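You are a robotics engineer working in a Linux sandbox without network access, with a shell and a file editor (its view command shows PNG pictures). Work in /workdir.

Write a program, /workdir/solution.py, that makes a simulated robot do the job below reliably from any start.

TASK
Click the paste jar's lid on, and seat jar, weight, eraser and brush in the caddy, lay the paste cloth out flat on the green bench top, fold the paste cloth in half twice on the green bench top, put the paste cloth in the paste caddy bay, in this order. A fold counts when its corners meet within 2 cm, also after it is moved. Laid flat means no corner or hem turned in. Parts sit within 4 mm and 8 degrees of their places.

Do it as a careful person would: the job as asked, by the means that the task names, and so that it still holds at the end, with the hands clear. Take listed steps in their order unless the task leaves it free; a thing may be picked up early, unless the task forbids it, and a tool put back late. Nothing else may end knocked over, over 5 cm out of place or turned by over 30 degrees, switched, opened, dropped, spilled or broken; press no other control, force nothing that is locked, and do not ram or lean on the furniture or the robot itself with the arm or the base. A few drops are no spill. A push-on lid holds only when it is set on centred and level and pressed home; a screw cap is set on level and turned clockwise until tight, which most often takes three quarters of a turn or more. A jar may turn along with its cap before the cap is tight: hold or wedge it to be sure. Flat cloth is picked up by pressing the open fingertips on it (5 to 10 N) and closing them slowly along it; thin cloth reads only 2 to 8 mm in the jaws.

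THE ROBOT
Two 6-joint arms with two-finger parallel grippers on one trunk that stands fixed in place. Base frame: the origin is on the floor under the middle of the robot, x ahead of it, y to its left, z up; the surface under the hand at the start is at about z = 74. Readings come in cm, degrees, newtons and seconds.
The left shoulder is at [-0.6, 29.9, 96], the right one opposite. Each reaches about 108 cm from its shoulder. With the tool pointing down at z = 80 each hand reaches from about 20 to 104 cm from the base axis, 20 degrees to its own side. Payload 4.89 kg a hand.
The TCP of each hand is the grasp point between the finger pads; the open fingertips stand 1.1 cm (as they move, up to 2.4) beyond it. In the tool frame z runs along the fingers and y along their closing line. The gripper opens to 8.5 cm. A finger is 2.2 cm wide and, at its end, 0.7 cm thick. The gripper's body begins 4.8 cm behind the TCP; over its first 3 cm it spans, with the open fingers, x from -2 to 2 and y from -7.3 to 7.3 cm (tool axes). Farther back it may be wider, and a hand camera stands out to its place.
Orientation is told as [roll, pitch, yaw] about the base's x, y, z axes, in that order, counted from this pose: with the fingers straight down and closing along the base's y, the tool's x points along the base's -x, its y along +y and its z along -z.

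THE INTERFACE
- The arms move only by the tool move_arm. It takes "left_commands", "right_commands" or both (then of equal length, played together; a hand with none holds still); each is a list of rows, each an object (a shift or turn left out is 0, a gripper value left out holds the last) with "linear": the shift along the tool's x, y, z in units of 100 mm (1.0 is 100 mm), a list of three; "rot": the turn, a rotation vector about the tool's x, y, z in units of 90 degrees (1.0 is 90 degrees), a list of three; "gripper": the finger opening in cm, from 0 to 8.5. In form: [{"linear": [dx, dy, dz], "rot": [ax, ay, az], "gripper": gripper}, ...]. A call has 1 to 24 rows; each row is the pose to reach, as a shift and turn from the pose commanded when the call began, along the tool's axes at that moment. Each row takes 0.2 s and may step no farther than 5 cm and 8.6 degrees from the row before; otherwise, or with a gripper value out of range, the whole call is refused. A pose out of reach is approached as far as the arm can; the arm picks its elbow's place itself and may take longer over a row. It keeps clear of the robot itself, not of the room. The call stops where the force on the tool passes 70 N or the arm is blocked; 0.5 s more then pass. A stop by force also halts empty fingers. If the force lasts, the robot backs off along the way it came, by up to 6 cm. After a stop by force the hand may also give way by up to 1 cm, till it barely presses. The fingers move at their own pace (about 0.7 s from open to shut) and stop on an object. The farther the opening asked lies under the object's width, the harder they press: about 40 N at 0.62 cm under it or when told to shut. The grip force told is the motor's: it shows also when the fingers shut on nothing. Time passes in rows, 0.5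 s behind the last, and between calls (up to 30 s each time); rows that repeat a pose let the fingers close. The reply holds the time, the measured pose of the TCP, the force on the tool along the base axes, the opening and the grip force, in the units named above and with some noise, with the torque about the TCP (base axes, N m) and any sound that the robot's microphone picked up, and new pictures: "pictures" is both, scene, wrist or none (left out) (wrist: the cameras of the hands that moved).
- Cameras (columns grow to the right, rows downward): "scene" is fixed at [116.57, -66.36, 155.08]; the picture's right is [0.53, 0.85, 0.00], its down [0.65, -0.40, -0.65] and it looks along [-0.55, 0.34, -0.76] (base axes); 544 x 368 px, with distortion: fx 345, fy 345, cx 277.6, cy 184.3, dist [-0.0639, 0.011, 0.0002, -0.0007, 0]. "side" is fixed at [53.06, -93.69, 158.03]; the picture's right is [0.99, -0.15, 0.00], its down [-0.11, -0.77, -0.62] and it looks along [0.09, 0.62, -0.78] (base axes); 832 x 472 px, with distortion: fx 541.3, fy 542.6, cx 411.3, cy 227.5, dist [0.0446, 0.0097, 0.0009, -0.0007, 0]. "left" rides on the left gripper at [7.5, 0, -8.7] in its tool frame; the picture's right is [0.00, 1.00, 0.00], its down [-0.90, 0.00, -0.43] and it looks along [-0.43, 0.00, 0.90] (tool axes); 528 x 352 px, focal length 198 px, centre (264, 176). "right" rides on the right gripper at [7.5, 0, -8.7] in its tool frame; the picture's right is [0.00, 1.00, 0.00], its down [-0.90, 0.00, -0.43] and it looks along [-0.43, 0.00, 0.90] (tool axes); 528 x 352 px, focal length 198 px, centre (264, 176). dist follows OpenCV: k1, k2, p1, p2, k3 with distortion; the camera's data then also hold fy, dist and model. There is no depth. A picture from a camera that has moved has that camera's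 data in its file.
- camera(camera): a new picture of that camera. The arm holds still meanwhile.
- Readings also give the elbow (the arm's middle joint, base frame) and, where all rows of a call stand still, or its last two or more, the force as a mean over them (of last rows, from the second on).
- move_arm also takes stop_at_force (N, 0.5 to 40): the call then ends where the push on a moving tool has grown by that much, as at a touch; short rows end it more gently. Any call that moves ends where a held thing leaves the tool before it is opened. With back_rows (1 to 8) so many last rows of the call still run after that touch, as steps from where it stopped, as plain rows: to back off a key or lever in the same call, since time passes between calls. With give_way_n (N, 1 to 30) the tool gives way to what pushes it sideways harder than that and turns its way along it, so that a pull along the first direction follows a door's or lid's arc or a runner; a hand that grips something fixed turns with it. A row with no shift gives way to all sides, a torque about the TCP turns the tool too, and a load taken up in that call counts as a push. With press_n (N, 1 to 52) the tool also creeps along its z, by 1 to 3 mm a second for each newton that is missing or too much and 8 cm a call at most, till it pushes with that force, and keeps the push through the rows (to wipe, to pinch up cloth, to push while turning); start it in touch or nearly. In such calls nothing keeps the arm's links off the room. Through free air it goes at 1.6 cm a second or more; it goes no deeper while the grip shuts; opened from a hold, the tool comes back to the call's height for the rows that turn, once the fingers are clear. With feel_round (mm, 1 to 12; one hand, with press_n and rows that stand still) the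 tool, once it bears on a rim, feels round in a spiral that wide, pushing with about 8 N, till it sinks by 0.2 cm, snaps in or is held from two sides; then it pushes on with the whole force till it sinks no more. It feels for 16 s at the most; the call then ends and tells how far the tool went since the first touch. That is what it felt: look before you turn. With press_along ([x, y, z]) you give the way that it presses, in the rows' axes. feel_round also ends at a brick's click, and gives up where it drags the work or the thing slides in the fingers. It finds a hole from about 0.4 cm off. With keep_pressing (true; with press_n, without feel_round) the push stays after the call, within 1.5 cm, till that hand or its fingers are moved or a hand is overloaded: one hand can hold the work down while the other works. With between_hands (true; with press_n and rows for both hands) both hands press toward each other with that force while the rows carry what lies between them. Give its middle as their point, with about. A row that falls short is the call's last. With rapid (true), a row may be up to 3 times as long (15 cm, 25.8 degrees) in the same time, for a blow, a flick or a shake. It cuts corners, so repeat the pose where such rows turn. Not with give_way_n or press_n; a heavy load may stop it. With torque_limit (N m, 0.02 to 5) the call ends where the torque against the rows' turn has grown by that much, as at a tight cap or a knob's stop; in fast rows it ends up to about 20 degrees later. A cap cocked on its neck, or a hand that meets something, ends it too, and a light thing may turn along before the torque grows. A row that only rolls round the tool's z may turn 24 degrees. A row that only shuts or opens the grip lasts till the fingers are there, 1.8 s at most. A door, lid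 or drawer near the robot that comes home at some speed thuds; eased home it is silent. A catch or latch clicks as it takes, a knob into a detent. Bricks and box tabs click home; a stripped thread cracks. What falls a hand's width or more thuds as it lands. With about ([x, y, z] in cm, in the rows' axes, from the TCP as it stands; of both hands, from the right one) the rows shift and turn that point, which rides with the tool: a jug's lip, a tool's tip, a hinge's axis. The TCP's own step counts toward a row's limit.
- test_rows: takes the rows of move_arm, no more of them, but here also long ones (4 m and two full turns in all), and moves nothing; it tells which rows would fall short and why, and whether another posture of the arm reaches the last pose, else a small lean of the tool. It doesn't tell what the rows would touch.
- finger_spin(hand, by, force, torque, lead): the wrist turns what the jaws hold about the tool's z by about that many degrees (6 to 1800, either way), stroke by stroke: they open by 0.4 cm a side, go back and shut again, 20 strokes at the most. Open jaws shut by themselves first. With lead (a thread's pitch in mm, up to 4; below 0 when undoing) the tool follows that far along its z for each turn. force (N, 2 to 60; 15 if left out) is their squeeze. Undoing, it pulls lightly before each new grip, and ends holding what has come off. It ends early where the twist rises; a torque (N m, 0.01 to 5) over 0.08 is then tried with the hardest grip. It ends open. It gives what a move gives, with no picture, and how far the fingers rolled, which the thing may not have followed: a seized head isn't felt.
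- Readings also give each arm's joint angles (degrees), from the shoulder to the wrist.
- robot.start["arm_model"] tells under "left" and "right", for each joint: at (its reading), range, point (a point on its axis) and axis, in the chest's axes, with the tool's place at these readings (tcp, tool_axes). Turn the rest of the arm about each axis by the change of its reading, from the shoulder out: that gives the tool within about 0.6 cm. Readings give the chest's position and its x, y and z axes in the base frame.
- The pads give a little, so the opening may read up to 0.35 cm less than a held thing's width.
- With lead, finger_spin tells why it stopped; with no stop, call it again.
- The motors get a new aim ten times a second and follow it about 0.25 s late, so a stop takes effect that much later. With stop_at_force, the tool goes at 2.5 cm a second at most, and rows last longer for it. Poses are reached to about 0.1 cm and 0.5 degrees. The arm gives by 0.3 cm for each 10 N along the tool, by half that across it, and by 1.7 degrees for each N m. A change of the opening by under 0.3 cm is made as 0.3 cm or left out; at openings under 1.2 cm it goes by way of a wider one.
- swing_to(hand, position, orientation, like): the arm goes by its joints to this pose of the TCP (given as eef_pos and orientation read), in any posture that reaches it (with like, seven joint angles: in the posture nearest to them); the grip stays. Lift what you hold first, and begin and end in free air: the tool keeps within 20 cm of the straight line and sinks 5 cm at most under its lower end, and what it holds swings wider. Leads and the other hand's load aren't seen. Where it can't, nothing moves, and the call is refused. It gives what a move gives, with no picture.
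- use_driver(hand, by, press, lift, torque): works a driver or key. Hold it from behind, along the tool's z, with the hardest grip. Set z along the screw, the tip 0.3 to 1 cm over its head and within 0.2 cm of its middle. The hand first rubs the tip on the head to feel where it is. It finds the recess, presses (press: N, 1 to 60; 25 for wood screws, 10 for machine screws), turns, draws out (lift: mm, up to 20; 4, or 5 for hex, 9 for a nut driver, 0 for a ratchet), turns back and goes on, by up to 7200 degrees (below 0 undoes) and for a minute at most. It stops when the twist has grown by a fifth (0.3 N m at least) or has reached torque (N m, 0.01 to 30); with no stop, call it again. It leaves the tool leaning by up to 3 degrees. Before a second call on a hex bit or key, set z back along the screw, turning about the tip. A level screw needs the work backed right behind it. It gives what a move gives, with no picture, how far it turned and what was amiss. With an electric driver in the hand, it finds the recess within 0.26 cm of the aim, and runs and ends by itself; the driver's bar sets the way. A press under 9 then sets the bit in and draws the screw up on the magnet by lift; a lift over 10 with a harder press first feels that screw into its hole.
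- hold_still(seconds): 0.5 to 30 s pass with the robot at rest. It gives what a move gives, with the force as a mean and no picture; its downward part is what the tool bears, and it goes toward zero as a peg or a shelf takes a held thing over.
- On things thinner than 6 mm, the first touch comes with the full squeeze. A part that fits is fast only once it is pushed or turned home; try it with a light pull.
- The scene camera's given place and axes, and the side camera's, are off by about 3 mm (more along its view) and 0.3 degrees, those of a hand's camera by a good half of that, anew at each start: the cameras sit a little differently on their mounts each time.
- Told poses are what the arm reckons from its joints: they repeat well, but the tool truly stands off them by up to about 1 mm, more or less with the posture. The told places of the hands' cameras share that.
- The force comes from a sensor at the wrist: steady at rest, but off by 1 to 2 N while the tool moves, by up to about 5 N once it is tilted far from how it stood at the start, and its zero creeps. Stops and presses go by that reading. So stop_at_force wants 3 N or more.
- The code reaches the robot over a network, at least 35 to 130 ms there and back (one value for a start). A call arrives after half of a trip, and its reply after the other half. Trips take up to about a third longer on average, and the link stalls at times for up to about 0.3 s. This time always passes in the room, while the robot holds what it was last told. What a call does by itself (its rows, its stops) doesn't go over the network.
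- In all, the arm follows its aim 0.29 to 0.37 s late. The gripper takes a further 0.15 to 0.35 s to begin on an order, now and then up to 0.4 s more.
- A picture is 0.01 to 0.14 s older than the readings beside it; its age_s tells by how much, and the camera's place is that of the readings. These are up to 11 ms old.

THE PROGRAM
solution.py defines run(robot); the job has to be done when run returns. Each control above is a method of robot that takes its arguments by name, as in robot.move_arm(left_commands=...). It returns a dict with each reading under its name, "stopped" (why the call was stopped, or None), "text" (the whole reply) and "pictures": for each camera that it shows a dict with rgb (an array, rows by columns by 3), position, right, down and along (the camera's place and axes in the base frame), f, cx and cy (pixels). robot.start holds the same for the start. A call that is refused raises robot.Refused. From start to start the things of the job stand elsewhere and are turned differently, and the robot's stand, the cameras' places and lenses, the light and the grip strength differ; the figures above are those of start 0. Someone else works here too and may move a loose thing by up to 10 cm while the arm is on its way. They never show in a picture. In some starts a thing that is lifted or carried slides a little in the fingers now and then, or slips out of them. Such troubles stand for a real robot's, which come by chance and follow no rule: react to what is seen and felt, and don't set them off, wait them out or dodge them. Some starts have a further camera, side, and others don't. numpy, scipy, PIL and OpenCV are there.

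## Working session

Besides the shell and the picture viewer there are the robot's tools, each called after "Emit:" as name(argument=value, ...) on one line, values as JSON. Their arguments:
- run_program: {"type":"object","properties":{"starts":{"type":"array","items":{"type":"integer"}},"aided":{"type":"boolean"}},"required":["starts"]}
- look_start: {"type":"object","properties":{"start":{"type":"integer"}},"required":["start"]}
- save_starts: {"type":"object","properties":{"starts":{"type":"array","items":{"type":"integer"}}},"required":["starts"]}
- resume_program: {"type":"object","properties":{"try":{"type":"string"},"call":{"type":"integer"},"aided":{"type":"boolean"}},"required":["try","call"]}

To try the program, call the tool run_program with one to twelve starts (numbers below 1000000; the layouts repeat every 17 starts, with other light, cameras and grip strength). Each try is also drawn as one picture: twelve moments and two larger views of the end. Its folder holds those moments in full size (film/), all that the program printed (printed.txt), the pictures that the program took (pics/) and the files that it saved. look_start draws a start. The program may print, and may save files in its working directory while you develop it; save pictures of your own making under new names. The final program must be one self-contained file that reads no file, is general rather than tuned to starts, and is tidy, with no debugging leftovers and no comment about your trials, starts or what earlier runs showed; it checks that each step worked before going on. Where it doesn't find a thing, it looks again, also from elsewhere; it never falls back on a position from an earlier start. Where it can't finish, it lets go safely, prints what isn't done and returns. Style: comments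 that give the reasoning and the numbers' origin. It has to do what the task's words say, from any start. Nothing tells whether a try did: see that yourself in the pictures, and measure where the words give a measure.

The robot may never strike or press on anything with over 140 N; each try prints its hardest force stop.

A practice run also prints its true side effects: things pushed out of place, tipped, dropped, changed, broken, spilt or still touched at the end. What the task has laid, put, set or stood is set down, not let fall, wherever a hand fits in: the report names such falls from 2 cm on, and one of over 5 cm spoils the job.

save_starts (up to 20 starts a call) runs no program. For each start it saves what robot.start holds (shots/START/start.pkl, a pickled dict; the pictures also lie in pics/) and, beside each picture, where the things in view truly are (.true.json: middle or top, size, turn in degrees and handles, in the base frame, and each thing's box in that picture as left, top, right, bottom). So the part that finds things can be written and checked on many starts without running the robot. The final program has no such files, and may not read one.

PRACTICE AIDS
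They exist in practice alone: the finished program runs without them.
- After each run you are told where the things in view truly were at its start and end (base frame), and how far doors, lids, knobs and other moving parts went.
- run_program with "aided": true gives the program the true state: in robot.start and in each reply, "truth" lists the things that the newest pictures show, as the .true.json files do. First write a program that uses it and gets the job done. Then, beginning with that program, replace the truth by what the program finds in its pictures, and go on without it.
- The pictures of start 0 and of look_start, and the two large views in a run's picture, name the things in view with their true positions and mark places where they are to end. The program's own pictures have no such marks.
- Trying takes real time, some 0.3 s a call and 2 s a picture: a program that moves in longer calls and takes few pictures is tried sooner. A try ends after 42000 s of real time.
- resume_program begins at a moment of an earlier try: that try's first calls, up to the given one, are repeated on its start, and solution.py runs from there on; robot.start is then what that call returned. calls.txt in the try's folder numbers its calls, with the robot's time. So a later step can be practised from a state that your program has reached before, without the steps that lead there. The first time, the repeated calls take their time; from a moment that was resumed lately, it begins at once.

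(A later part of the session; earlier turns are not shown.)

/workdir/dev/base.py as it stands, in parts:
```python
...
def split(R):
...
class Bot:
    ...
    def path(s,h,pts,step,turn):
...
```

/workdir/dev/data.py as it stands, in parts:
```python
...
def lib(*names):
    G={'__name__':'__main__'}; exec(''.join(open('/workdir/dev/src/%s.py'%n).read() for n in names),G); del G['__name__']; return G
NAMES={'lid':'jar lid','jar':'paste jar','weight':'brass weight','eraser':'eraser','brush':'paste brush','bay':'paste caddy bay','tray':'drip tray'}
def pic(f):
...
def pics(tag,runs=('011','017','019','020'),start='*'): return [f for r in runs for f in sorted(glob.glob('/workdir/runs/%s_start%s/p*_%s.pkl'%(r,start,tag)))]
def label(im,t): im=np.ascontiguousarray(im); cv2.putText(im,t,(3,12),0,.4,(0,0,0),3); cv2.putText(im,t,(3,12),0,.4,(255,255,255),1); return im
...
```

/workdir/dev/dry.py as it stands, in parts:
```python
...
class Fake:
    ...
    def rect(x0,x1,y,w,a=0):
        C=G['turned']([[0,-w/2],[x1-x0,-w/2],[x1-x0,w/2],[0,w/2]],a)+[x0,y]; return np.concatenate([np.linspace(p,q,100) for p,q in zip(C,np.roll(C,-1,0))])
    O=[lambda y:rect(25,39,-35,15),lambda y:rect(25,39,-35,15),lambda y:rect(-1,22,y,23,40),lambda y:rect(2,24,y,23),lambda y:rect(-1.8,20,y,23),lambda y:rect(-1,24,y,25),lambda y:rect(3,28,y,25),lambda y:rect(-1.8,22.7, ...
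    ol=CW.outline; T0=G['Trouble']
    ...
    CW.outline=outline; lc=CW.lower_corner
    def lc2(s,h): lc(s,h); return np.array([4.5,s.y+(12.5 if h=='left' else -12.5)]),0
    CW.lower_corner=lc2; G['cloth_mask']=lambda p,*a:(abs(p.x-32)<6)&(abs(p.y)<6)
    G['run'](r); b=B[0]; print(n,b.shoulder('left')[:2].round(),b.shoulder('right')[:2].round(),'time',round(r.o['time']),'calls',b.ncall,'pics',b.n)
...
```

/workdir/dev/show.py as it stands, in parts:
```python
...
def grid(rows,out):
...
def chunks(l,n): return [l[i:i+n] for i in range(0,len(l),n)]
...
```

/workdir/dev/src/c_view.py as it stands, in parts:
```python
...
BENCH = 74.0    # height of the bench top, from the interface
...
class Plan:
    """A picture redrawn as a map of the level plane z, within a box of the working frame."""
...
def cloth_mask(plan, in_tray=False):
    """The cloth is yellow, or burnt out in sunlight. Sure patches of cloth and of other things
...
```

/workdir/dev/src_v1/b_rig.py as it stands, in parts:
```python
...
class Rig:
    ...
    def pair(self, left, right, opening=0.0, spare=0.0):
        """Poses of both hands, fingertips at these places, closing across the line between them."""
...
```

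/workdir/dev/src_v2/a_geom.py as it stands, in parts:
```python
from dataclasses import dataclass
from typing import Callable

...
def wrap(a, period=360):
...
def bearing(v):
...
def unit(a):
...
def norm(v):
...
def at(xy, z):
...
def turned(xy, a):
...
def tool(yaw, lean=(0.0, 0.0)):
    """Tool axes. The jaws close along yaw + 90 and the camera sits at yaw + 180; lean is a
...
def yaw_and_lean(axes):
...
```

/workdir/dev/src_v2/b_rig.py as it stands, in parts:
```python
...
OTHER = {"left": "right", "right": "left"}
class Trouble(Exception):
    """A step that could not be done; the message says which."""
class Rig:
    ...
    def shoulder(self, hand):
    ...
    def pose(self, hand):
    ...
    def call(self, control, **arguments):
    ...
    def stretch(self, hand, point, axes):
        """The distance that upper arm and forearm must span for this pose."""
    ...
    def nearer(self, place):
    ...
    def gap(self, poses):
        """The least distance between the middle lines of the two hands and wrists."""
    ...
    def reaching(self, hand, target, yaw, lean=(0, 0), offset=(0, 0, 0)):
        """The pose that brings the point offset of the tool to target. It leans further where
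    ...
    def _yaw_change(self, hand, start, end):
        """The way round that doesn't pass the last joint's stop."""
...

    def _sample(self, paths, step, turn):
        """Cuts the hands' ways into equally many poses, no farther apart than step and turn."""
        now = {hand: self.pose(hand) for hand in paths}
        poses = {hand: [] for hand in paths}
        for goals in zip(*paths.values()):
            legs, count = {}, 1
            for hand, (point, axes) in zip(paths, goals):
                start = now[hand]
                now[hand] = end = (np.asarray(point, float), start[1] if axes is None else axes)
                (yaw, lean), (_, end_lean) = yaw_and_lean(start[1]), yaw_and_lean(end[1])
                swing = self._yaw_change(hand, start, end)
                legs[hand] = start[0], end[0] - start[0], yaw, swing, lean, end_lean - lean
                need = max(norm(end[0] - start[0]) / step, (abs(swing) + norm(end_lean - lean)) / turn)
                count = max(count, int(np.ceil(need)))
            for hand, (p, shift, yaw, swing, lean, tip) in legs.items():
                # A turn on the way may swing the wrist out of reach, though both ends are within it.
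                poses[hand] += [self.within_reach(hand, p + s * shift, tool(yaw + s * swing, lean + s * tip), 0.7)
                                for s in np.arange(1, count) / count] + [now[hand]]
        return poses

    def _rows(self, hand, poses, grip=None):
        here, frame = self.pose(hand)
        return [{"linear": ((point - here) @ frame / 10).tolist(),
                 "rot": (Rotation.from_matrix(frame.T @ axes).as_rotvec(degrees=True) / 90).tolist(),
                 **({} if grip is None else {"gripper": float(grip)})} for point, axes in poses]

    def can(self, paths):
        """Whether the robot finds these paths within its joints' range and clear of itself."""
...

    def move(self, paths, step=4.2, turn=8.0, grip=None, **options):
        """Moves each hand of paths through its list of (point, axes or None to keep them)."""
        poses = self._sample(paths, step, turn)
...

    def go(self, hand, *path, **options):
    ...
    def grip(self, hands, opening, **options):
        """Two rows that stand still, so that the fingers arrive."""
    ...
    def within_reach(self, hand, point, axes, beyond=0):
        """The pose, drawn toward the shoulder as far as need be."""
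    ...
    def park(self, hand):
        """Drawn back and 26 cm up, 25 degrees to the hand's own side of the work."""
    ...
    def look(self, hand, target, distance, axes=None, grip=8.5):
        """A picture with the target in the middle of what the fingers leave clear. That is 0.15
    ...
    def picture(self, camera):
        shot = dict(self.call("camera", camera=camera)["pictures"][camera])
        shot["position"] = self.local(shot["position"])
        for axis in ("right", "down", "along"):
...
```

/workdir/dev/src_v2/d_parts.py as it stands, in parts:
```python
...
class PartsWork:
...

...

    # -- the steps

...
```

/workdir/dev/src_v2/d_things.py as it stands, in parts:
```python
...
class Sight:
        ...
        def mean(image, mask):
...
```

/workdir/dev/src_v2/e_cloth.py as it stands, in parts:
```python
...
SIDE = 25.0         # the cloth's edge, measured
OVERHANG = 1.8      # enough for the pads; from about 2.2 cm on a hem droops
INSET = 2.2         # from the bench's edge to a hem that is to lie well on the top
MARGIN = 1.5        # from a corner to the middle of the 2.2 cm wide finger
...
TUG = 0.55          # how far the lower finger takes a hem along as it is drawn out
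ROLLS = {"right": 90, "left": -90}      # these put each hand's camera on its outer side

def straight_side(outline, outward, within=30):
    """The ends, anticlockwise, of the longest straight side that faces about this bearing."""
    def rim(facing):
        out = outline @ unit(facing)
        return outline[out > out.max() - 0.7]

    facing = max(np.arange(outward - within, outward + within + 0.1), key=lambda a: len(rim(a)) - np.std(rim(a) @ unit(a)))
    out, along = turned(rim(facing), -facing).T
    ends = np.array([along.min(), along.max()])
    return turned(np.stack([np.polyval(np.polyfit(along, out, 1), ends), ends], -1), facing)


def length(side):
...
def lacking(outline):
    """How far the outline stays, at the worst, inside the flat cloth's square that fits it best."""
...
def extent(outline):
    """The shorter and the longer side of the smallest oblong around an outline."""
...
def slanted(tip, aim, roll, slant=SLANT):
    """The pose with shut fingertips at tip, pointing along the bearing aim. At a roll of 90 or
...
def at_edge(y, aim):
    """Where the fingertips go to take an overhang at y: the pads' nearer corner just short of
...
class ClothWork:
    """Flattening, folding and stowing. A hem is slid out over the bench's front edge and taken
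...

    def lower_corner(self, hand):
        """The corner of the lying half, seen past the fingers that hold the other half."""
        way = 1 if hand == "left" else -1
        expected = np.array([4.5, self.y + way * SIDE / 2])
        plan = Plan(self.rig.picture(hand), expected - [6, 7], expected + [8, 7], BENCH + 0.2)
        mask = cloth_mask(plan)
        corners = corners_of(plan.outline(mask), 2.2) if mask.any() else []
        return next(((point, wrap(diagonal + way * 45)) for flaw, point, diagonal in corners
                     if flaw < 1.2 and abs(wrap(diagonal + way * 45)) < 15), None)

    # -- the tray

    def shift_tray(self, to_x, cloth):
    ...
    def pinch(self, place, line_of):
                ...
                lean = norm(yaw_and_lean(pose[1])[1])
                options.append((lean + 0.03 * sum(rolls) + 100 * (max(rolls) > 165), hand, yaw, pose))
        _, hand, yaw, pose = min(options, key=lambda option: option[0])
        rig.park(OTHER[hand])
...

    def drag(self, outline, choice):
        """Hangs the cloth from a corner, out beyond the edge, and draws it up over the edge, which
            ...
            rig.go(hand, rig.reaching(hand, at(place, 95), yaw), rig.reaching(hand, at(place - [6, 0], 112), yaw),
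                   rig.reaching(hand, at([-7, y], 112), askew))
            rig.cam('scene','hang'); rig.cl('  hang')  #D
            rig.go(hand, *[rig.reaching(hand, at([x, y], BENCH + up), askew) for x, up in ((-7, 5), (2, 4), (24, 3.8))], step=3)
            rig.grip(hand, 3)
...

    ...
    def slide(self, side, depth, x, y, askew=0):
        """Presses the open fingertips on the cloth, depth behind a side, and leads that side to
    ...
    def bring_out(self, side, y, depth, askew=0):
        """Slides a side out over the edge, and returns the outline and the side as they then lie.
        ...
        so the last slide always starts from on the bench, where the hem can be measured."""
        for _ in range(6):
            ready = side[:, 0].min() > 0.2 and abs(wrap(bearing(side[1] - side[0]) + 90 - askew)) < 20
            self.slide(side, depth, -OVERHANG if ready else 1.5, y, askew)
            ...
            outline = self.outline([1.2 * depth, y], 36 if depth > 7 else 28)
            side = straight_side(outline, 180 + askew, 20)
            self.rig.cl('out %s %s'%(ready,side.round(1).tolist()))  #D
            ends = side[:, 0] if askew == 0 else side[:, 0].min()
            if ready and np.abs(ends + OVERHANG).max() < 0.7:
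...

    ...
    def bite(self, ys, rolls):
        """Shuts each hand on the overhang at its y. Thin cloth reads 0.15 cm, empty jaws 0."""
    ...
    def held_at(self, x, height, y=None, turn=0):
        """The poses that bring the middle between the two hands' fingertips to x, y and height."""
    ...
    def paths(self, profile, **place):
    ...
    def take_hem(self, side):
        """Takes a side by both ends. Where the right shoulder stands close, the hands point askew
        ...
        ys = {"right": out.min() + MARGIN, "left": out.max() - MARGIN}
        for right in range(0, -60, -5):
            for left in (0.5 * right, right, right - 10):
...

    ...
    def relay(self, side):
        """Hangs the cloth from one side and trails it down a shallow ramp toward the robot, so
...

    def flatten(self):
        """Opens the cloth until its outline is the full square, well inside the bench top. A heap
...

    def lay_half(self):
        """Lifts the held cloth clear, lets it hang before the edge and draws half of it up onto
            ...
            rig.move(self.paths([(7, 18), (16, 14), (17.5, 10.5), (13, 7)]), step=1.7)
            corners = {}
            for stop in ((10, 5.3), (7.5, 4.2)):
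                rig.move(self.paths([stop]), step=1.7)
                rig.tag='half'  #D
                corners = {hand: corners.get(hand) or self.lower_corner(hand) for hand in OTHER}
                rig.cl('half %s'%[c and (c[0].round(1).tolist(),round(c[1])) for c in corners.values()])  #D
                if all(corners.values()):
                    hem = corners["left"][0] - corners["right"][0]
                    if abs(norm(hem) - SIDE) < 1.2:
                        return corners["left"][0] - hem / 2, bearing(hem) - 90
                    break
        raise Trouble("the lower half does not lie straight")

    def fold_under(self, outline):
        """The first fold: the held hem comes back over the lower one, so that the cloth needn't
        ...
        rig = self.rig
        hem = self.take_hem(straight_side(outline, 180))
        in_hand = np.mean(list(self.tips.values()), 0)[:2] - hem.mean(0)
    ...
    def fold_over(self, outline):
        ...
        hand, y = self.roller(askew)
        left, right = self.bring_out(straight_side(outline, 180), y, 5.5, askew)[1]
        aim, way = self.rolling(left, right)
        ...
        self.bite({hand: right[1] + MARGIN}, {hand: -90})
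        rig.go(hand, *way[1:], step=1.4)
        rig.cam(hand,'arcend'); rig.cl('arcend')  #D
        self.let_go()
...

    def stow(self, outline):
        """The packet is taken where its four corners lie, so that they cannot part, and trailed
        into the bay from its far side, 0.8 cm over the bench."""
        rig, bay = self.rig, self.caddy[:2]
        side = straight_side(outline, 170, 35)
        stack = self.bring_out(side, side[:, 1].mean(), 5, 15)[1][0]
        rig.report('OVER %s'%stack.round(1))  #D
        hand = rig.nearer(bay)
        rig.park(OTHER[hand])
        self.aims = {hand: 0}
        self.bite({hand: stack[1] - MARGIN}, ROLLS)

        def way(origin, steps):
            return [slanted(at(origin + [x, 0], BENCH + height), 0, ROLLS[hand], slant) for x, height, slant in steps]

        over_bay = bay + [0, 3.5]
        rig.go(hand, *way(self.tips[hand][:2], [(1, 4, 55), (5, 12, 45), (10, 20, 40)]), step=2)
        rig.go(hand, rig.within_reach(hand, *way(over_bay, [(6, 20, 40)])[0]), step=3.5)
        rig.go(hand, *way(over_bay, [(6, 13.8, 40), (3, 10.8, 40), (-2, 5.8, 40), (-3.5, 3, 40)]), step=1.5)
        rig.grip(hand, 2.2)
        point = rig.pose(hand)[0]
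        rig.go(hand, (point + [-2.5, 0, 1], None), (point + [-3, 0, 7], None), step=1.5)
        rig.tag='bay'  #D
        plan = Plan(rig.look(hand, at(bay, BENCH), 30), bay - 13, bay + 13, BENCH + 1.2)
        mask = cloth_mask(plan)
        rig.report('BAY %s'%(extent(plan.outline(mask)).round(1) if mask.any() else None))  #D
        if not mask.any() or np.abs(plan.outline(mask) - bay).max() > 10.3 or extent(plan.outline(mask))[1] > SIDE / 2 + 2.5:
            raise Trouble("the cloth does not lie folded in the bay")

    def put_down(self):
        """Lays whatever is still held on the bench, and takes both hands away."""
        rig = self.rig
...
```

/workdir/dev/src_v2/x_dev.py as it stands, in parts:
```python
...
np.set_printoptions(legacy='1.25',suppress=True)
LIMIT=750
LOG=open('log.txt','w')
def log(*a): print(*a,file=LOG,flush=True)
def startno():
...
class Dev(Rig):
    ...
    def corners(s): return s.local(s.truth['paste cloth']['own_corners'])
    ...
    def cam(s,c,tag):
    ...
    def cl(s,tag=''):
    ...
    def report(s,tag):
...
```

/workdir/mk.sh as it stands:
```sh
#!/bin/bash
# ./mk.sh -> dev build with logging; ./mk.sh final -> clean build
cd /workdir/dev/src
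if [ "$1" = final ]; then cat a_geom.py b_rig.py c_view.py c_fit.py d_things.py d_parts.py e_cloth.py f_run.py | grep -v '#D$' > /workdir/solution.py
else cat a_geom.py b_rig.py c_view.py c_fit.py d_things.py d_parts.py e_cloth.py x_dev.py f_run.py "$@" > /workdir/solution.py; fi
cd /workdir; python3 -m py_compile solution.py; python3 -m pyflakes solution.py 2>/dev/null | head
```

View /workdir/dev/m1.png

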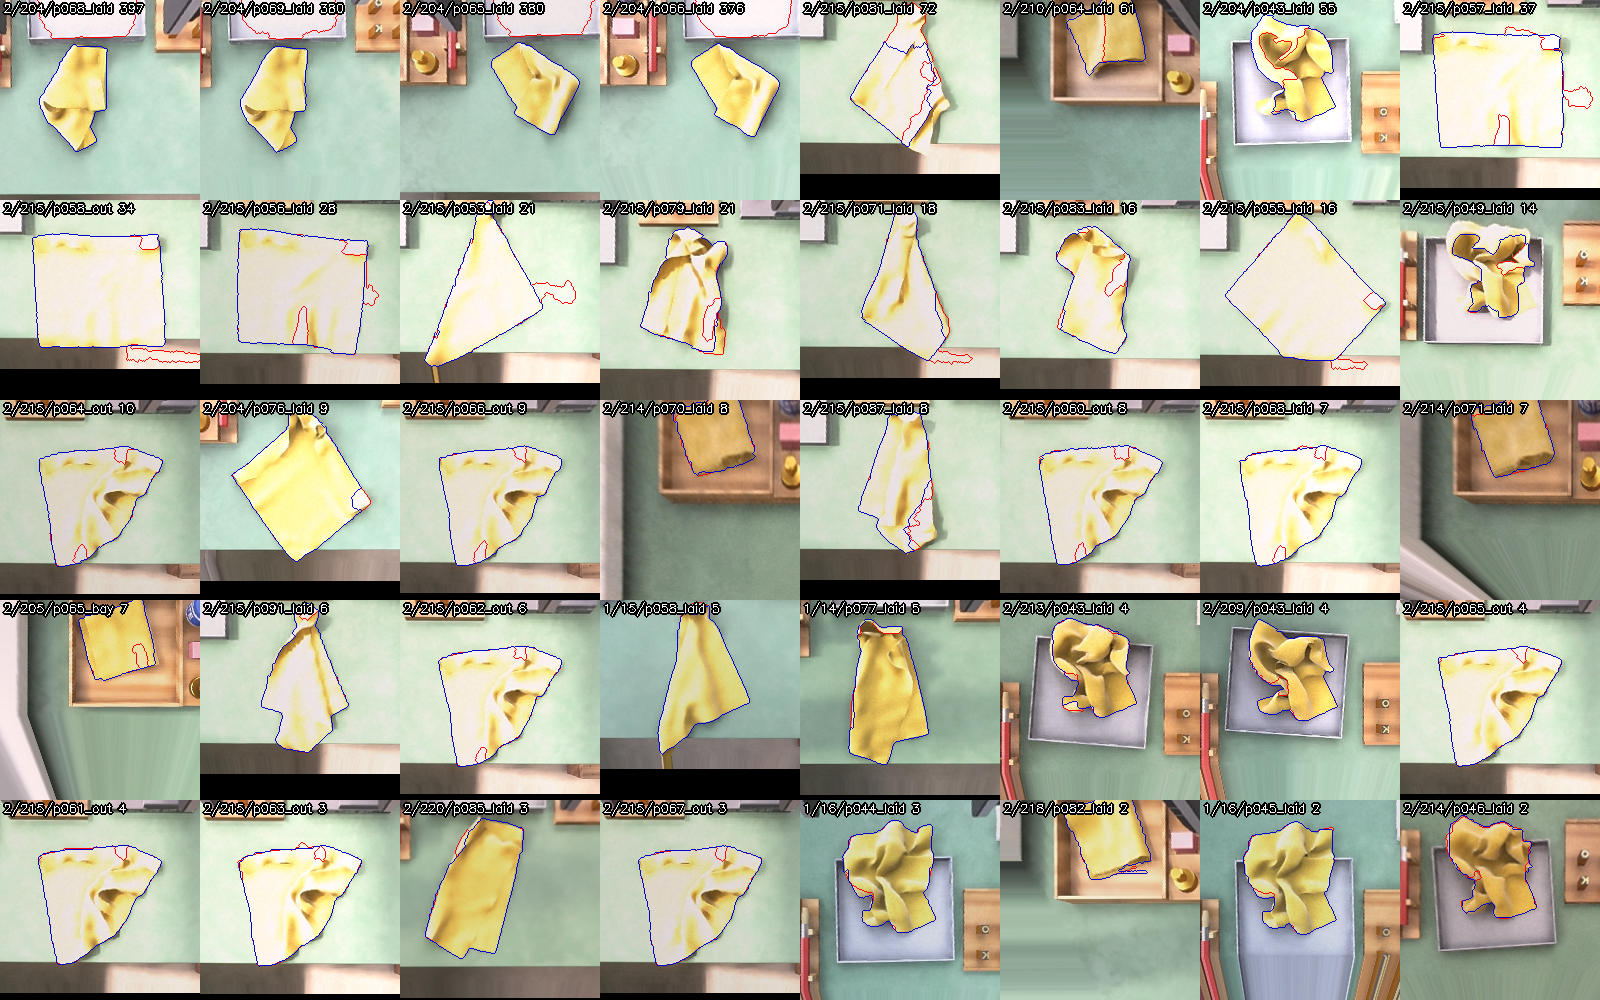

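```bash
cd /workdir; grep -h "^half" runs/022_start204/log.txt runs/022_start218/log.txt runs/022_start205/log.txt runs/022_start209/log.txt| cut -c1-200; python3 - <<'E'
import sys; sys.path.insert(0,'dev')
from data import *
G=lib('a_geom','c_view'); globals().update(G); ims=[]
for f in pics('half',['022'],'204')[2:]+pics('half',['022'],'218'):
    p=pic(f); way=1 if p['hand'][0]=='left' else -1; e=np.array([4.5,-35.2+way*12.5]); pl=Plan(p,e-[6,7],e+[8,7],74.2); m=cloth_mask(pl); im=np.uint8(pl.rgb.clip(0,255))[...,::-1].copy(); im[m^ndimage.binary_erosion(m)]=(200,0,0)
    for q in p['corners']:
        if q[2]<76: cv2.circle(im,tuple(((q[:2]-pl.low)*5)[::-1].astype(int).tolist()),1,(0,0,255),-1)
    ims.append(label(cv2.resize(im[::-1,::-1],None,fx=2.7,fy=2.7),p['name'][4:]))
grid(chunks(ims,8),'dev/m1.png')
E
```

```text
half [([4.1, -21.9], 0), ([3.9, -47.3], 0)] | [[9.2 -22.3 6.2] [4.0 -22.1 0.2] [3.9 -47.3 0.1] [9.1 -47.5 5.4]] 0.59 6.5
half [None, ([4.1, -48.1], 0)] | [[4.1 -48.0 0.1] [3.9 -23.3 0.8] [9.4 -22.5 6.1] [9.5 -47.7 5.1]] 0.54 6.2
half [None, ([4.1, -48.1], 0)] | [[4.1 -48.0 0.1] [3.9 -23.3 0.7] [6.9 -22.4 5.0] [6.9 -47.8 3.9]] 0.51 5.1
half [([4.3, -22.8], -10), ([4.1, -47.7], -2)] | [[4.1 -47.6 0.3] [4.4 -22.7 0.7] [9.3 -22.4 6.1] [9.5 -47.8 5.1]] 0.58 6.2
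half [None, ([4.1, -48.6], 0)] | [[9.0 -22.4 6.2] [3.9 -23.5 0.7] [4.3 -48.7 0.1] [8.7 -47.8 5.5]] 0.55 6.5
half [None, ([4.1, -48.6], 0)] | [[6.6 -22.6 5.1] [3.9 -23.5 0.7] [4.3 -48.7 0.1] [6.2 -47.8 4.4]] 0.51 5.3
half [None, ([3.7, -48.6], 0)] | [[9.0 -22.5 6.2] [3.5 -23.5 0.8] [3.9 -48.7 0.1] [8.8 -47.7 5.5]] 0.57 6.5
half [None, ([3.7, -48.6], 0)] | [[6.5 -22.5 5.2] [3.5 -23.5 0.8] [3.9 -48.7 0.1] [6.2 -47.7 4.4]] 0.53 5.4
half [([3.1, -23.9], 14), ([3.9, -48.6], 4)] | [[9.0 -22.5 6.3] [3.3 -23.7 0.8] [4.0 -48.8 0.1] [8.6 -47.7 5.5]] 0.58 6.5
half [([5.3, -47.2], -12), ([2.6, -72.4], -11)] | [[5.5 -47.6 0.1] [2.8 -72.6 0.2] [8.6 -74.0 6.0] [8.4 -49.1 6.4]] 0.55 6.4
half [([4.5, -22.5], -10), ([4.7, -48.3], 0)] | [[4.5 -23.1 0.1] [5.0 -48.2 0.1] [8.9 -47.6 5.4] [9.7 -22.6 6.0]] 0.57 6.4
```

View /workdir/dev/m1.png

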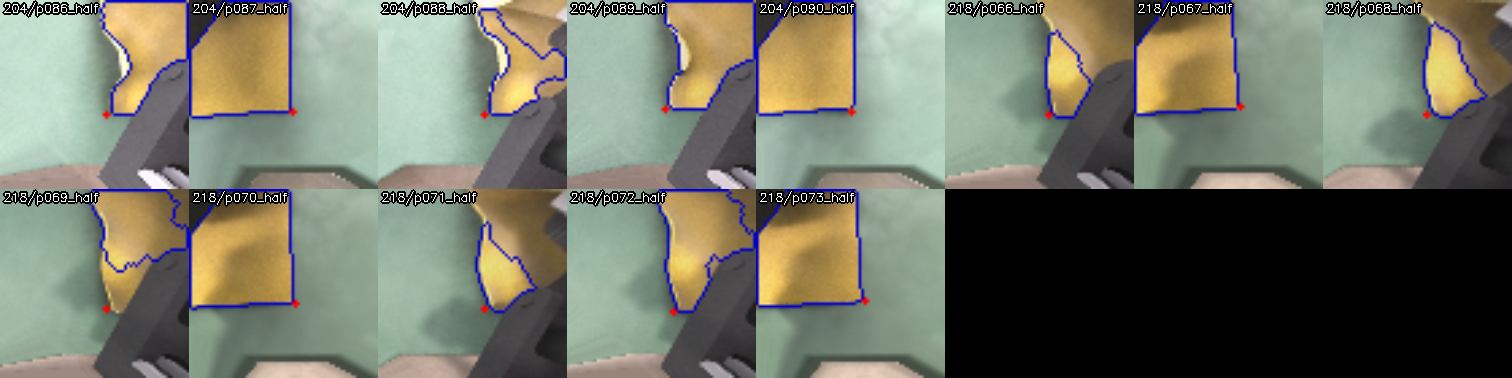

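```bash
cd /workdir; python3 - <<'E'
def sub(f,pairs):
    s=open(f).read()
    for a,b in pairs:
        assert s.count(a)==1,(f,a[:60],s.count(a)); s=s.replace(a,b)
    open(f,'w').write(s)
def between(f,a,b,new):
    s=open(f).read(); i=s.index(a); j=s.index(b,i); open(f,'w').write(s[:i]+new+s[j:])
f='dev/src/b_rig.py'
between(f,'    def _sample(','    def _rows(','''    def _leg(self, hand, start, end, count):
        """Poses from start to end. A turn on the way may swing the wrist out of reach, though
        both ends are within it; the way is then bent toward the shoulder."""
        (yaw, lean), (_, end_lean) = yaw_and_lean(start[1]), yaw_and_lean(end[1])
        swing = self._yaw_change(hand, start, end)
        beyond = max(0.7, self.stretch(hand, *start) - self.SPAN, self.stretch(hand, *end) - self.SPAN)
        return [self.within_reach(hand, start[0] + s * (end[0] - start[0]), tool(yaw + s * swing, lean + s * (end_lean - lean)), beyond)
                for s in np.arange(1, count) / count] + [end]

    def _sample(self, paths, step, turn):
        """Cuts the hands' ways into equally many poses, about step and turn apart at the most."""
        poses = {hand: [self.pose(hand)] for hand in paths}
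        for goals in zip(*paths.values()):
            legs, count = {}, 1
            for hand, (point, axes) in zip(paths, goals):
                start = poses[hand][-1]
                legs[hand] = start, (np.asarray(point, float), start[1] if axes is None else axes)
                tip = norm(yaw_and_lean(legs[hand][1][1])[1] - yaw_and_lean(start[1])[1])
                way = [start[0]] + [point for point, _ in self._leg(hand, *legs[hand], 8)]
                far = 8 * np.linalg.norm(np.diff(way, axis=0), axis=1).max()
                count = max(count, int(np.ceil(max(far / step, (abs(self._yaw_change(hand, *legs[hand])) + tip) / turn))))
            for hand in paths:
                poses[hand] += self._leg(hand, *legs[hand], count)
        return {hand: way[1:] for hand, way in poses.items()}

''')
between(f,'    def move(','    def go(','''    def move(self, paths, step=4.2, turn=7.5, grip=None, **options):
        """Moves each hand of paths through its list of (point, axes or None to keep them). A call
        ends after a quarter turn, as rotation vectors beyond that make steps seem longer."""
        poses = self._sample(paths, step, turn)
        while all(poses.values()):
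            rows = {hand: self._rows(hand, way[:24], grip) for hand, way in poses.items()}
            count = min(next((k for k, row in enumerate(own) if norm(row["rot"]) > 1), 24) for own in rows.values())
            reply = self.call("move_arm", **{hand + "_commands": own[:count] for hand, own in rows.items()}, **options)
            if reply["stopped"]:
                if "stop_at_force" in options:
                    break
                raise Trouble(reply["stopped"].split(";")[0])
            for hand, way in poses.items():
                if "short by" in reply["text"] and norm(self.pose(hand)[0] - way[:count][-1][0]) > 1:
                    raise Trouble(f"the {hand} hand could not get where it was needed")
                del way[:count]
        return reply

''')
sub(f,[('''        shot = dict(self.call("camera", camera=camera)["pictures"][camera])
''','''        """The exposure lags behind a move, so a picture with burnt-out parts is taken once more."""
        shot = dict(self.call("camera", camera=camera)["pictures"][camera])
        if np.mean(shot["rgb"].min(-1) > 215) > 0.03:
            shot = dict(self.call("camera", camera=camera)["pictures"][camera])
''')])
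f='dev/src/e_cloth.py'
sub(f,[("INSET = 2.2 ","INSET = 2.0 "),
('''def straight_side(outline, outward, within=30):
    """The ends, anticlockwise, of the longest straight side that faces about this bearing."""
    def rim(facing):
        out = outline @ unit(facing)
        return outline[out > out.max() - 0.7]
''','''def straight_side(outline, outward, within=30, rounded=0.7):
    """The ends, anticlockwise, of the longest straight side that faces about this bearing. Its
    corners may be rounded off by so much."""
    def rim(facing, depth=0.7):
        out = outline @ unit(facing)
        return outline[out > out.max() - depth]
'''),
('''    ends = np.array([along.min(), along.max()])
''','''    ends = np.percentile(rim(facing, rounded) @ unit(facing + 90), [0, 100])
'''),
])
between(f,'    def lower_corner(','    # -- the tray','''    def lower_corner(self, hand):
        """The corner of the lying half and the hem beside it, seen past the fingers that hold
        the other half. The picture's blur takes 0.15 cm off a corner."""
        outward = np.array([-1, 1 if hand == "left" else -1])
        expected = np.array([4.5, self.y + outward[1] * SIDE / 2])
        plan = Plan(self.rig.picture(hand), expected - [6, 7], expected + [8, 7], BENCH + 0.2)
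        mask = cloth_mask(plan)
        if mask.any():
            outline = plan.outline(mask)
            return outline[np.argmax(outline @ outward)] + 0.15 * outward, straight_side(outline, 180, 15)

''')
between(f,'            corners = {}\n','        raise Trouble("the lower half','''            for stop in ((10, 5.3), (7.5, 4.2)):
                rig.move(self.paths([stop]), step=1.7)
                rig.tag='half'  #D
                left, right = self.lower_corner("left"), self.lower_corner("right")
                rig.cl('half %s'%[c and (c[0].round(1).tolist(),round(bearing(c[1][0]-c[1][1])-90)) for c in (left,right)])  #D
                if left and right:
                    # The left finger hides most of its end; the right end must point at that corner.
                    hem = left[0] - right[0]
                    if abs(norm(hem) - SIDE) < 1.2 and abs(wrap(bearing(hem) - bearing(right[1][0] - right[1][1]))) < 6:
                        return right[0] + hem / 2, bearing(hem) - 90
''')
E
cat > dev/t_half.py <<'E'
import sys; sys.path.insert(0,'dev')
from data import *
G=lib('a_geom','c_view','c_fit','d_things','e_cloth'); globals().update(G); np.set_printoptions(legacy='1.25',suppress=True)
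F=pics('half',sys.argv[1].split(','))
for a,b in zip(F,F[1:]):
    A,B=pic(a),pic(b)
    if (A['hand'][0],B['hand'][0])!=('left','right'): continue
    C=A['corners']; C=C[np.argsort(C[:,2])[:2],:2]; C=C[np.argsort(-C[:,1])]
    w=ClothWork(type('R',(),{'picture':staticmethod(lambda h:A if h=='left' else B)})); w.y=-61 if C[0,1]<-40 else -35.2
    l,r=w.lower_corner('left'),w.lower_corner('right')
    if l and r: hem=l[0]-r[0]; print(A['name'],(l[0]-C[0]).round(1),(r[0]-C[1]).round(1),'len %.1f'%norm(hem),'ang %.1f true %.1f right %.1f'%(bearing(hem)-90,bearing(C[0]-C[1])-90,bearing(r[1][0]-r[1][1])-90))
    else: print(A['name'],'none')
E
python3 dev/t_half.py 021,022
```

```text
021/15/p070_half [-0.1  0.4] [-0.4  0.1] len 25.7 ang 0.4 true 1.4 right 3.6
022/204/p055_half [-0.1  0. ] [-0.3 -0. ] len 25.3 ang -0.5 true -0.2 right 0.0
022/204/p086_half [-0.1 -0.4] [ 0.  -0.1] len 24.5 ang 0.5 true 0.3 right 3.7
022/204/p089_half [ 0.1 -0.1] [ 0.  -0.2] len 24.9 ang -0.9 true -0.7 right 3.2
022/205/p056_half [-0.2  0.3] [-0.2 -0.2] len 25.7 ang -6.3 true -6.2 right 0.3
022/208/p074_half [0.2 0.1] [-0.1 -0.3] len 25.5 ang -0.9 true -0.2 right -0.0
022/209/p054_half [-0.2  0.5] [-0.3  0. ] len 25.7 ang 0.9 true 1.3 right 3.2
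022/210/p053_half [-0.1 -0. ] [-0.3 -0.1] len 25.3 ang -0.9 true -0.5 right -3.0
022/214/p056_half [-0.1  0.2] [-0.2 -0.1] len 25.4 ang -5.4 true -5.3 right -8.6
022/216/p066_half [-0.1  0.5] [ 0.  -0.2] len 26.1 ang 0.0 true -0.3 right -0.2
022/218/p066_half [-0.5 -0.5] [-0.4  0.2] len 24.5 ang 1.4 true 1.1 right 3.4
022/218/p069_half [ 3.  -0.4] [-0.3  0.2] len 24.7 ang -6.5 true 1.3 right 2.9
022/218/p072_half [-0.  -0.1] [ 0.  -0.1] len 25.1 ang 1.8 true 1.8 right 2.7
022/220/p064_half [0.2 0.2] [-0.2  0. ] len 25.7 ang -1.3 true -0.5 right 0.3
```

```bash
cd /workdir; cat > dev/ed.py <<'E'
def sub(f,pairs):
    f='/workdir/dev/src/%s.py'%f; s=open(f).read()
    for a,b in pairs:
        assert s.count(a)==1,(f,a[:60],s.count(a)); s=s.replace(a,b)
    open(f,'w').write(s)
def between(f,a,b,new):
    f='/workdir/dev/src/%s.py'%f; s=open(f).read(); i=s.index(a); j=s.index(b,i) if b else len(s); open(f,'w').write(s[:i]+new+s[j:])
E
python3 - <<'E'
import sys; sys.path.insert(0,'dev')
from ed import *
f='e_cloth'
sub(f,[("right[1][1]))) < 6:","right[1][1]))) < 8:"),
('''                options.append((lean + 0.03 * sum(rolls) + 100 * (max(rolls) > 165), hand, yaw, pose))
''','''                if max(rolls) < 168 and rig.stretch(hand, *pose) < rig.SPAN:
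                    options.append((lean + 0.03 * sum(rolls), hand, yaw, pose))
        if not options:
            return None
'''),
('''                   rig.reaching(hand, at([-7, y], 112), askew))
            rig.cam('scene','hang'); rig.cl('  hang')  #D
''','''                   rig.reaching(hand, at([-7, y], 112), askew))
            rig.cam(hand,'hang'); rig.cl('  hang')  #D
'''),
('''        for _ in range(6):
            ready''','''        whole = length(side)
        for _ in range(6):
            ready'''),
('''            side = straight_side(outline, 180 + askew, 20)
            self.rig.cl('out %s %s'%(ready,side.round(1).tolist()))  #D
''','''            side = straight_side(outline, 180 + askew, 20, 2)
            self.rig.cl('out %s %s'%(ready,side.round(1).tolist()))  #D
            if length(side) < 0.7 * whole:
                break
'''),
])
between(f,'        for right in range(0, -60, -5):','    # -- the steps','''        for margin, right in itertools.product((1.5, 0), range(0, -60, -5)):
            for left in (0.5 * right, right, right - 10):
                self.aims = {"right": right, "left": left}
                self.tips = {hand: at_edge(y, self.aims[hand]) for hand, y in ys.items()}
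                way = [(-6, 12), (-8, 3), (-3.5, -margin), (0, -margin), (10, 10), (-5, 26), (-5, 15)]
                if rig.gap(self.held_at(0, 0)) > 12.5 and rig.stretch("right", *self.held_at(-5, 10)["right"]) > 15:
                    if all(rig.can(self.paths(way, y=side[:, 1].mean() + aside)) for aside in (0, margin)):
                        self.bite(ys, ROLLS)
                        return side
                    log('  aims',margin,self.aims,rig.why[:160])  #D
        raise Trouble("the two hands cannot get at the hem")

''')
sub('a_geom',[("from dataclasses import dataclass\n","import itertools\nfrom dataclasses import dataclass\n")])
between(f,'    def flatten(','    def lay_half(','''    def pull_in(self, outline):
        """Draws a cloth that hangs over the edge wholly onto the bench. It is led by its far hem,
        as it buckles where it is pushed. What stands behind begins at 28.5 cm."""
        (near, right), (far, left) = outline.min(0), outline.max(0)
        to = np.clip(far + INSET - near, SIDE + INSET + 0.5, 28.3)
        self.slide(np.array([[far, left], [far, right]]), -4.5, to, self.y)

    def flatten(self):
        """Opens the cloth until its outline is the full square, well inside the bench top, and
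        returns its front side. A heap is combed over the edge; that leaves it to chance whether
        the flaps open, so it is done as often as need be. Once it is mostly open, it is hung from
        its best side and laid anew."""
        rig, misses, pulls = self.rig, 0, 0
        for _ in range(40):
            rig.tag='laid'  #D
            boxed = self.place[0] > 25
            outline = self.outline(self.place, 36, 0.6 if boxed else 0.2, boxed)
            self.place, area = outline.mean(0), cv2.contourArea(np.float32(outline)) / SIDE ** 2
            sides = [straight_side(outline, facing, 22) for facing in (180, -135, 135, -90, 90)]
            side = max(zip(sides, (0, 0, 0, 1, 1)), key=lambda pair: min(length(pair[0]), SIDE - 1.5) - pair[1])[0]
            inside = outline[:, 0].min() > 1.1
            rig.cl('LAID area %.2f lack %.1f sides %s'%(area,lacking(outline),[round(length(s),1) for s in sides]))  #D
            if area < 0.65 or length(side) < 17:
                misses, pulls = 0 if self.drag(outline, misses // 2) else misses + 1, 0
            elif inside and lacking(outline) < 1:
                return side
            elif pulls and not inside:
                self.pull_in(outline)
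                pulls -= 1
            else:
                self.relay(side)
                pulls = 3
            if not misses:
                self.place = np.array([13, self.y])
        raise Trouble("the cloth does not come flat")

''')
sub(f,[("def fold_under(self, outline):","def fold_under(self, side):"),("hem = self.take_hem(straight_side(outline, 180))","hem = self.take_hem(side)"),
("self.bring_out(straight_side(outline, 180), y, 5.5, askew)","self.bring_out(straight_side(outline, 180, rounded=2), y, 5.5, askew)"),
("        rig.go(hand, *way[1:], step=1.4)\n","        exp_fold2(self, hand, left, right)  #D\n        rig.go(hand, *way[1:], step=1.4)\n")])
between(f,'    def stow(','    def put_down(','''    def stow(self, outline):
        """The packet is taken where its four corners lie, so that they cannot part, and trailed
        into the bay from its far side, 0.8 cm over the bench."""
        rig, bay, askew = self.rig, self.caddy[:2], 15
        side = straight_side(outline, 170, 35, 2)
        stack = self.bring_out(side, side[:, 1].mean(), 5, askew)[1][0]
        rig.report('OVER %s'%stack.round(1))  #D
        hand = rig.nearer(bay)
        rig.park(OTHER[hand])
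        self.aims = {hand: askew}
        self.bite({hand: stack[1] - MARGIN}, ROLLS)

        def way(origin, aim, steps):
            return [slanted(at(origin + x * unit(aim), BENCH + height), aim, ROLLS[hand], slant) for x, height, slant in steps]

        over_bay = bay + [-0.7, 3.8]
        rig.go(hand, *way(self.tips[hand][:2], askew, [(1, 4, 55), (5, 12, 45), (10, 20, 40)]), step=2)
        rig.go(hand, rig.within_reach(hand, *way(over_bay, 0, [(6, 20, 40)])[0]), step=3.5)
        rig.go(hand, *way(over_bay, 0, [(6, 13.8, 40), (3, 10.8, 40), (-2, 5.8, 40), (-3.5, 3, 40)]), step=1.5)
        rig.grip(hand, 2.2)
        point = rig.pose(hand)[0]
        rig.go(hand, (point + [-2.5, 0, 1], None), (point + [-3, 0, 7], None), step=1.5)
        self.place = bay
        rig.tag='bay'  #D
        plan = Plan(rig.look(hand, at(bay, BENCH), 30), bay - [24, 14], bay + 14, BENCH + 1.8)
        mask = cloth_mask(plan, boxed=True)
        rig.report('BAY %s'%([extent(plan.outline(mask)).round(1),(plan.outline(mask).mean(0)-bay).round(1)] if mask.any() else None))  #D
        if not mask.any() or np.abs(plan.outline(mask).mean(0) - bay).max() > 4 or extent(plan.outline(mask))[1] > SIDE / 2 + 4:
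            raise Trouble("the cloth does not lie folded in the bay")

''')
import re
for n in('e_cloth','c_view'):
    p='dev/src/%s.py'%n; s=open(p).read(); open(p,'w').write(s.replace('in_tray','boxed'))
s=open('dev/dry.py').read().replace('in_tray','boxed').replace("G['cloth_mask']=lambda p,*a:","G['cloth_mask']=lambda p,*a,**k:").replace("return np.array([4.5,s.y+(12.5 if h=='left' else -12.5)]),0","return np.array([4.5,s.y+(12.5 if h=='left' else -12.5)]),np.array([[0,1],[0,0]])")
s=s.replace("lambda y:rect(-1,22,y,23,40),lambda y:rect(2,24,y,23),lambda y:rect(-1.8,20,y,23),lambda y:rect(-1,24,y,25),lambda y:rect(3,28,y,25)","lambda y:rect(-1,22,y,23,40),lambda y:rect(2,24,y,23),lambda y:rect(-1.8,20,y,23),lambda y:rect(-1,20,y,25),lambda y:rect(2,27,y,25)")
open('dev/dry.py','w').write(s)
E
cat > dev/e_fold2.py <<'E'
def exp_fold2(w,hand,left,right):
    rig=w.rig
    if getattr(w,'done_exp',0): return
    w.done_exp=1
    along=(left-right)/norm(left-right); aim=bearing(along)-90; start=at_edge(right[1]+MARGIN,aim)[:2]
    end=start+(2*((left+right)/2-start)@along+1.1)*along+TUG*unit(aim)
    P=lambda share,h,roll,inw=0,sl=60:slanted(at(start+share*(end-start)+inw*unit(aim),BENCH+h),aim,roll,sl)
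    V={'base':[(.25,7.5,-45),(.5,9.5,0),(.7,7.5,45),(.87,4.3,78),(1,2.1,90),(1.04,2.1,90,.5),(1.08,2.1,90,1)],
       'low':[(.25,5.5,-45),(.5,7,0),(.7,5.5,45),(.87,3.5,78),(1,2.1,90)],
       'high':[(.25,8.5,-45),(.5,11,0),(.7,9.5,45),(.87,7,78),(1,4.6,90),(1,4.6,112),(1,2.1,90)],
       'in':[(.25,7.5,-45,2),(.5,9.5,0,3.5),(.7,7.5,45,3.5),(.87,4.3,78,2.5),(1,2.1,90)],
       'out':[(.25,7.5,-45,-1.5),(.5,9.5,0,-2.5),(.7,7.5,45,-2.5),(.87,4.3,78,-1.5),(1,2.1,90)],
       'early':[(.25,7.5,-20),(.5,9.5,50),(.7,7.5,90),(.87,4.3,100),(1,2.1,90)]}
    names=list(V); k=startno()%6; names=names[k:]+names[:k]
    def state():
        rig.cam(hand,'arc_%s'%name); C=rig.corners(); o=np.argsort(np.linalg.norm(C[:,:2]-left,axis=1)) if not idx else None
        if not idx: idx.extend(o)
        lo,up=C[idx[:2]].mean(0),C[idx[2:]].mean(0); return np.array([*turned(lo[:2]-left,-aim),*turned(up[:2]-lo[:2],-aim),up[2]-74]).round(1)
    idx=[]
    for name in names:
        out=[state()]; S=[(.03,3,-80)]+V[name]
        rig.go(hand,P(*S[0]),step=1.4)
        for s in S[1:]: rig.go(hand,P(*s),step=1.4); out.append(state())
        log('ARC',name,*[str(o.tolist()).replace(', ',' ') for o in out])
        rig.go(hand,*[P(*s) for s in [(.87,4.3,78),(.7,7.5,45),(.5,9.5,0),(.25,7.5,-45),(.03,3,-80),(0,.6,-90)]],step=1.7)
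    name='end'; log('ARC end',state().tolist())
E
sed -i 's/^LIMIT=750/LIMIT=800/' dev/src/x_dev.py; ./mk.sh /workdir/dev/e_fold2.py; python3 dev/dry.py 0 1 11 7
```

```text
0 [-84.  -0.] [-25. -60.] time 465 calls 367 pics 104
   | station -35.2 | bite [('r', -40, [0.0, 0.0, 0.0], 0.15), ('l', -40, [0.0, 0.0, 0.0], 0.15)] | far 20.0 | bite [('r', -40, [0.0, 0.0, 0.0], 0.15), ('l', -20.0, [0.0, 0.0, 0.0], 0.15)] | bite [('l', -15.0, [0.0, 0.0, 0.0], 0.15)] | bite [('r', 15, [0.0, 0.0, 0.0], 0.15)]
   out left gap -7.5 [-6.0, -44.0, 86.0] ('body', 'upper')
   fold1 left gap -11.8 [1.0, -23.0, 89.0] ('body', 'w2')
1 [-53.   1.] [-52. -83.] time 456 calls 403 pics 104
   | station -61.3 | bite [('r', 0, [0.0, 0.0, 0.0], 0.15), ('l', 0.0, [0.0, 0.0, 0.0], 0.15)] | far 25.0 | bite [('r', 0, [0.0, 0.0, 0.0], 0.15), ('l', 0.0, [0.0, 0.0, 0.0], 0.15)] | bite [('r', -15.000000000000014, [0.0, 0.0, 0.0], 0.15)] | bite [('l', 15, [0.0, 0.0, 0.0], 0.15)]
   laid right short -15.7 [-10.0, -71.0, 87.0] 
11 [-58.  -4.] [-57. -88.] time 464 calls 404 pics 104
   | station -61.3 | bite [('r', 0, [0.0, 0.0, 0.0], 0.15), ('l', 0.0, [0.0, 0.0, 0.0], 0.15)] | far 25.0 | bite [('r', 0, [0.0, 0.0, 0.0], 0.15), ('l', 0.0, [0.0, 0.0, 0.0], 0.15)] | bite [('r', -15.000000000000014, [0.0, 0.0, 0.0], 0.15)] | bite [('l', 15, [0.0, 0.0, 0.0], 0.15)]
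   close_eraser left wall 17.3 [14.0, 9.0, 87.0] 
   caddy_eraser left wall 17.3 [14.0, 9.0, 84.0] 
7 [-83. -16.] [-24. -76.] time 469 calls 415 pics 104
   | station -35.2 | bite [('r', 0, [0.0, 0.0, 0.0], 0.15), ('l', 0.0, [0.0, 0.0, 0.0], 0.15)] | far 25.0 | bite [('r', 0, [0.0, 0.0, 0.0], 0.15), ('l', 0.0, [0.0, 0.0, 0.0], 0.15)] | bite [('l', -15.0, [0.0, 0.0, 0.0], 0.15)] | bite [('r', 15, [0.0, 0.0, 0.0], 0.15)]
   out right span 81.2 [35.0, 4.0, 90.0] 
```

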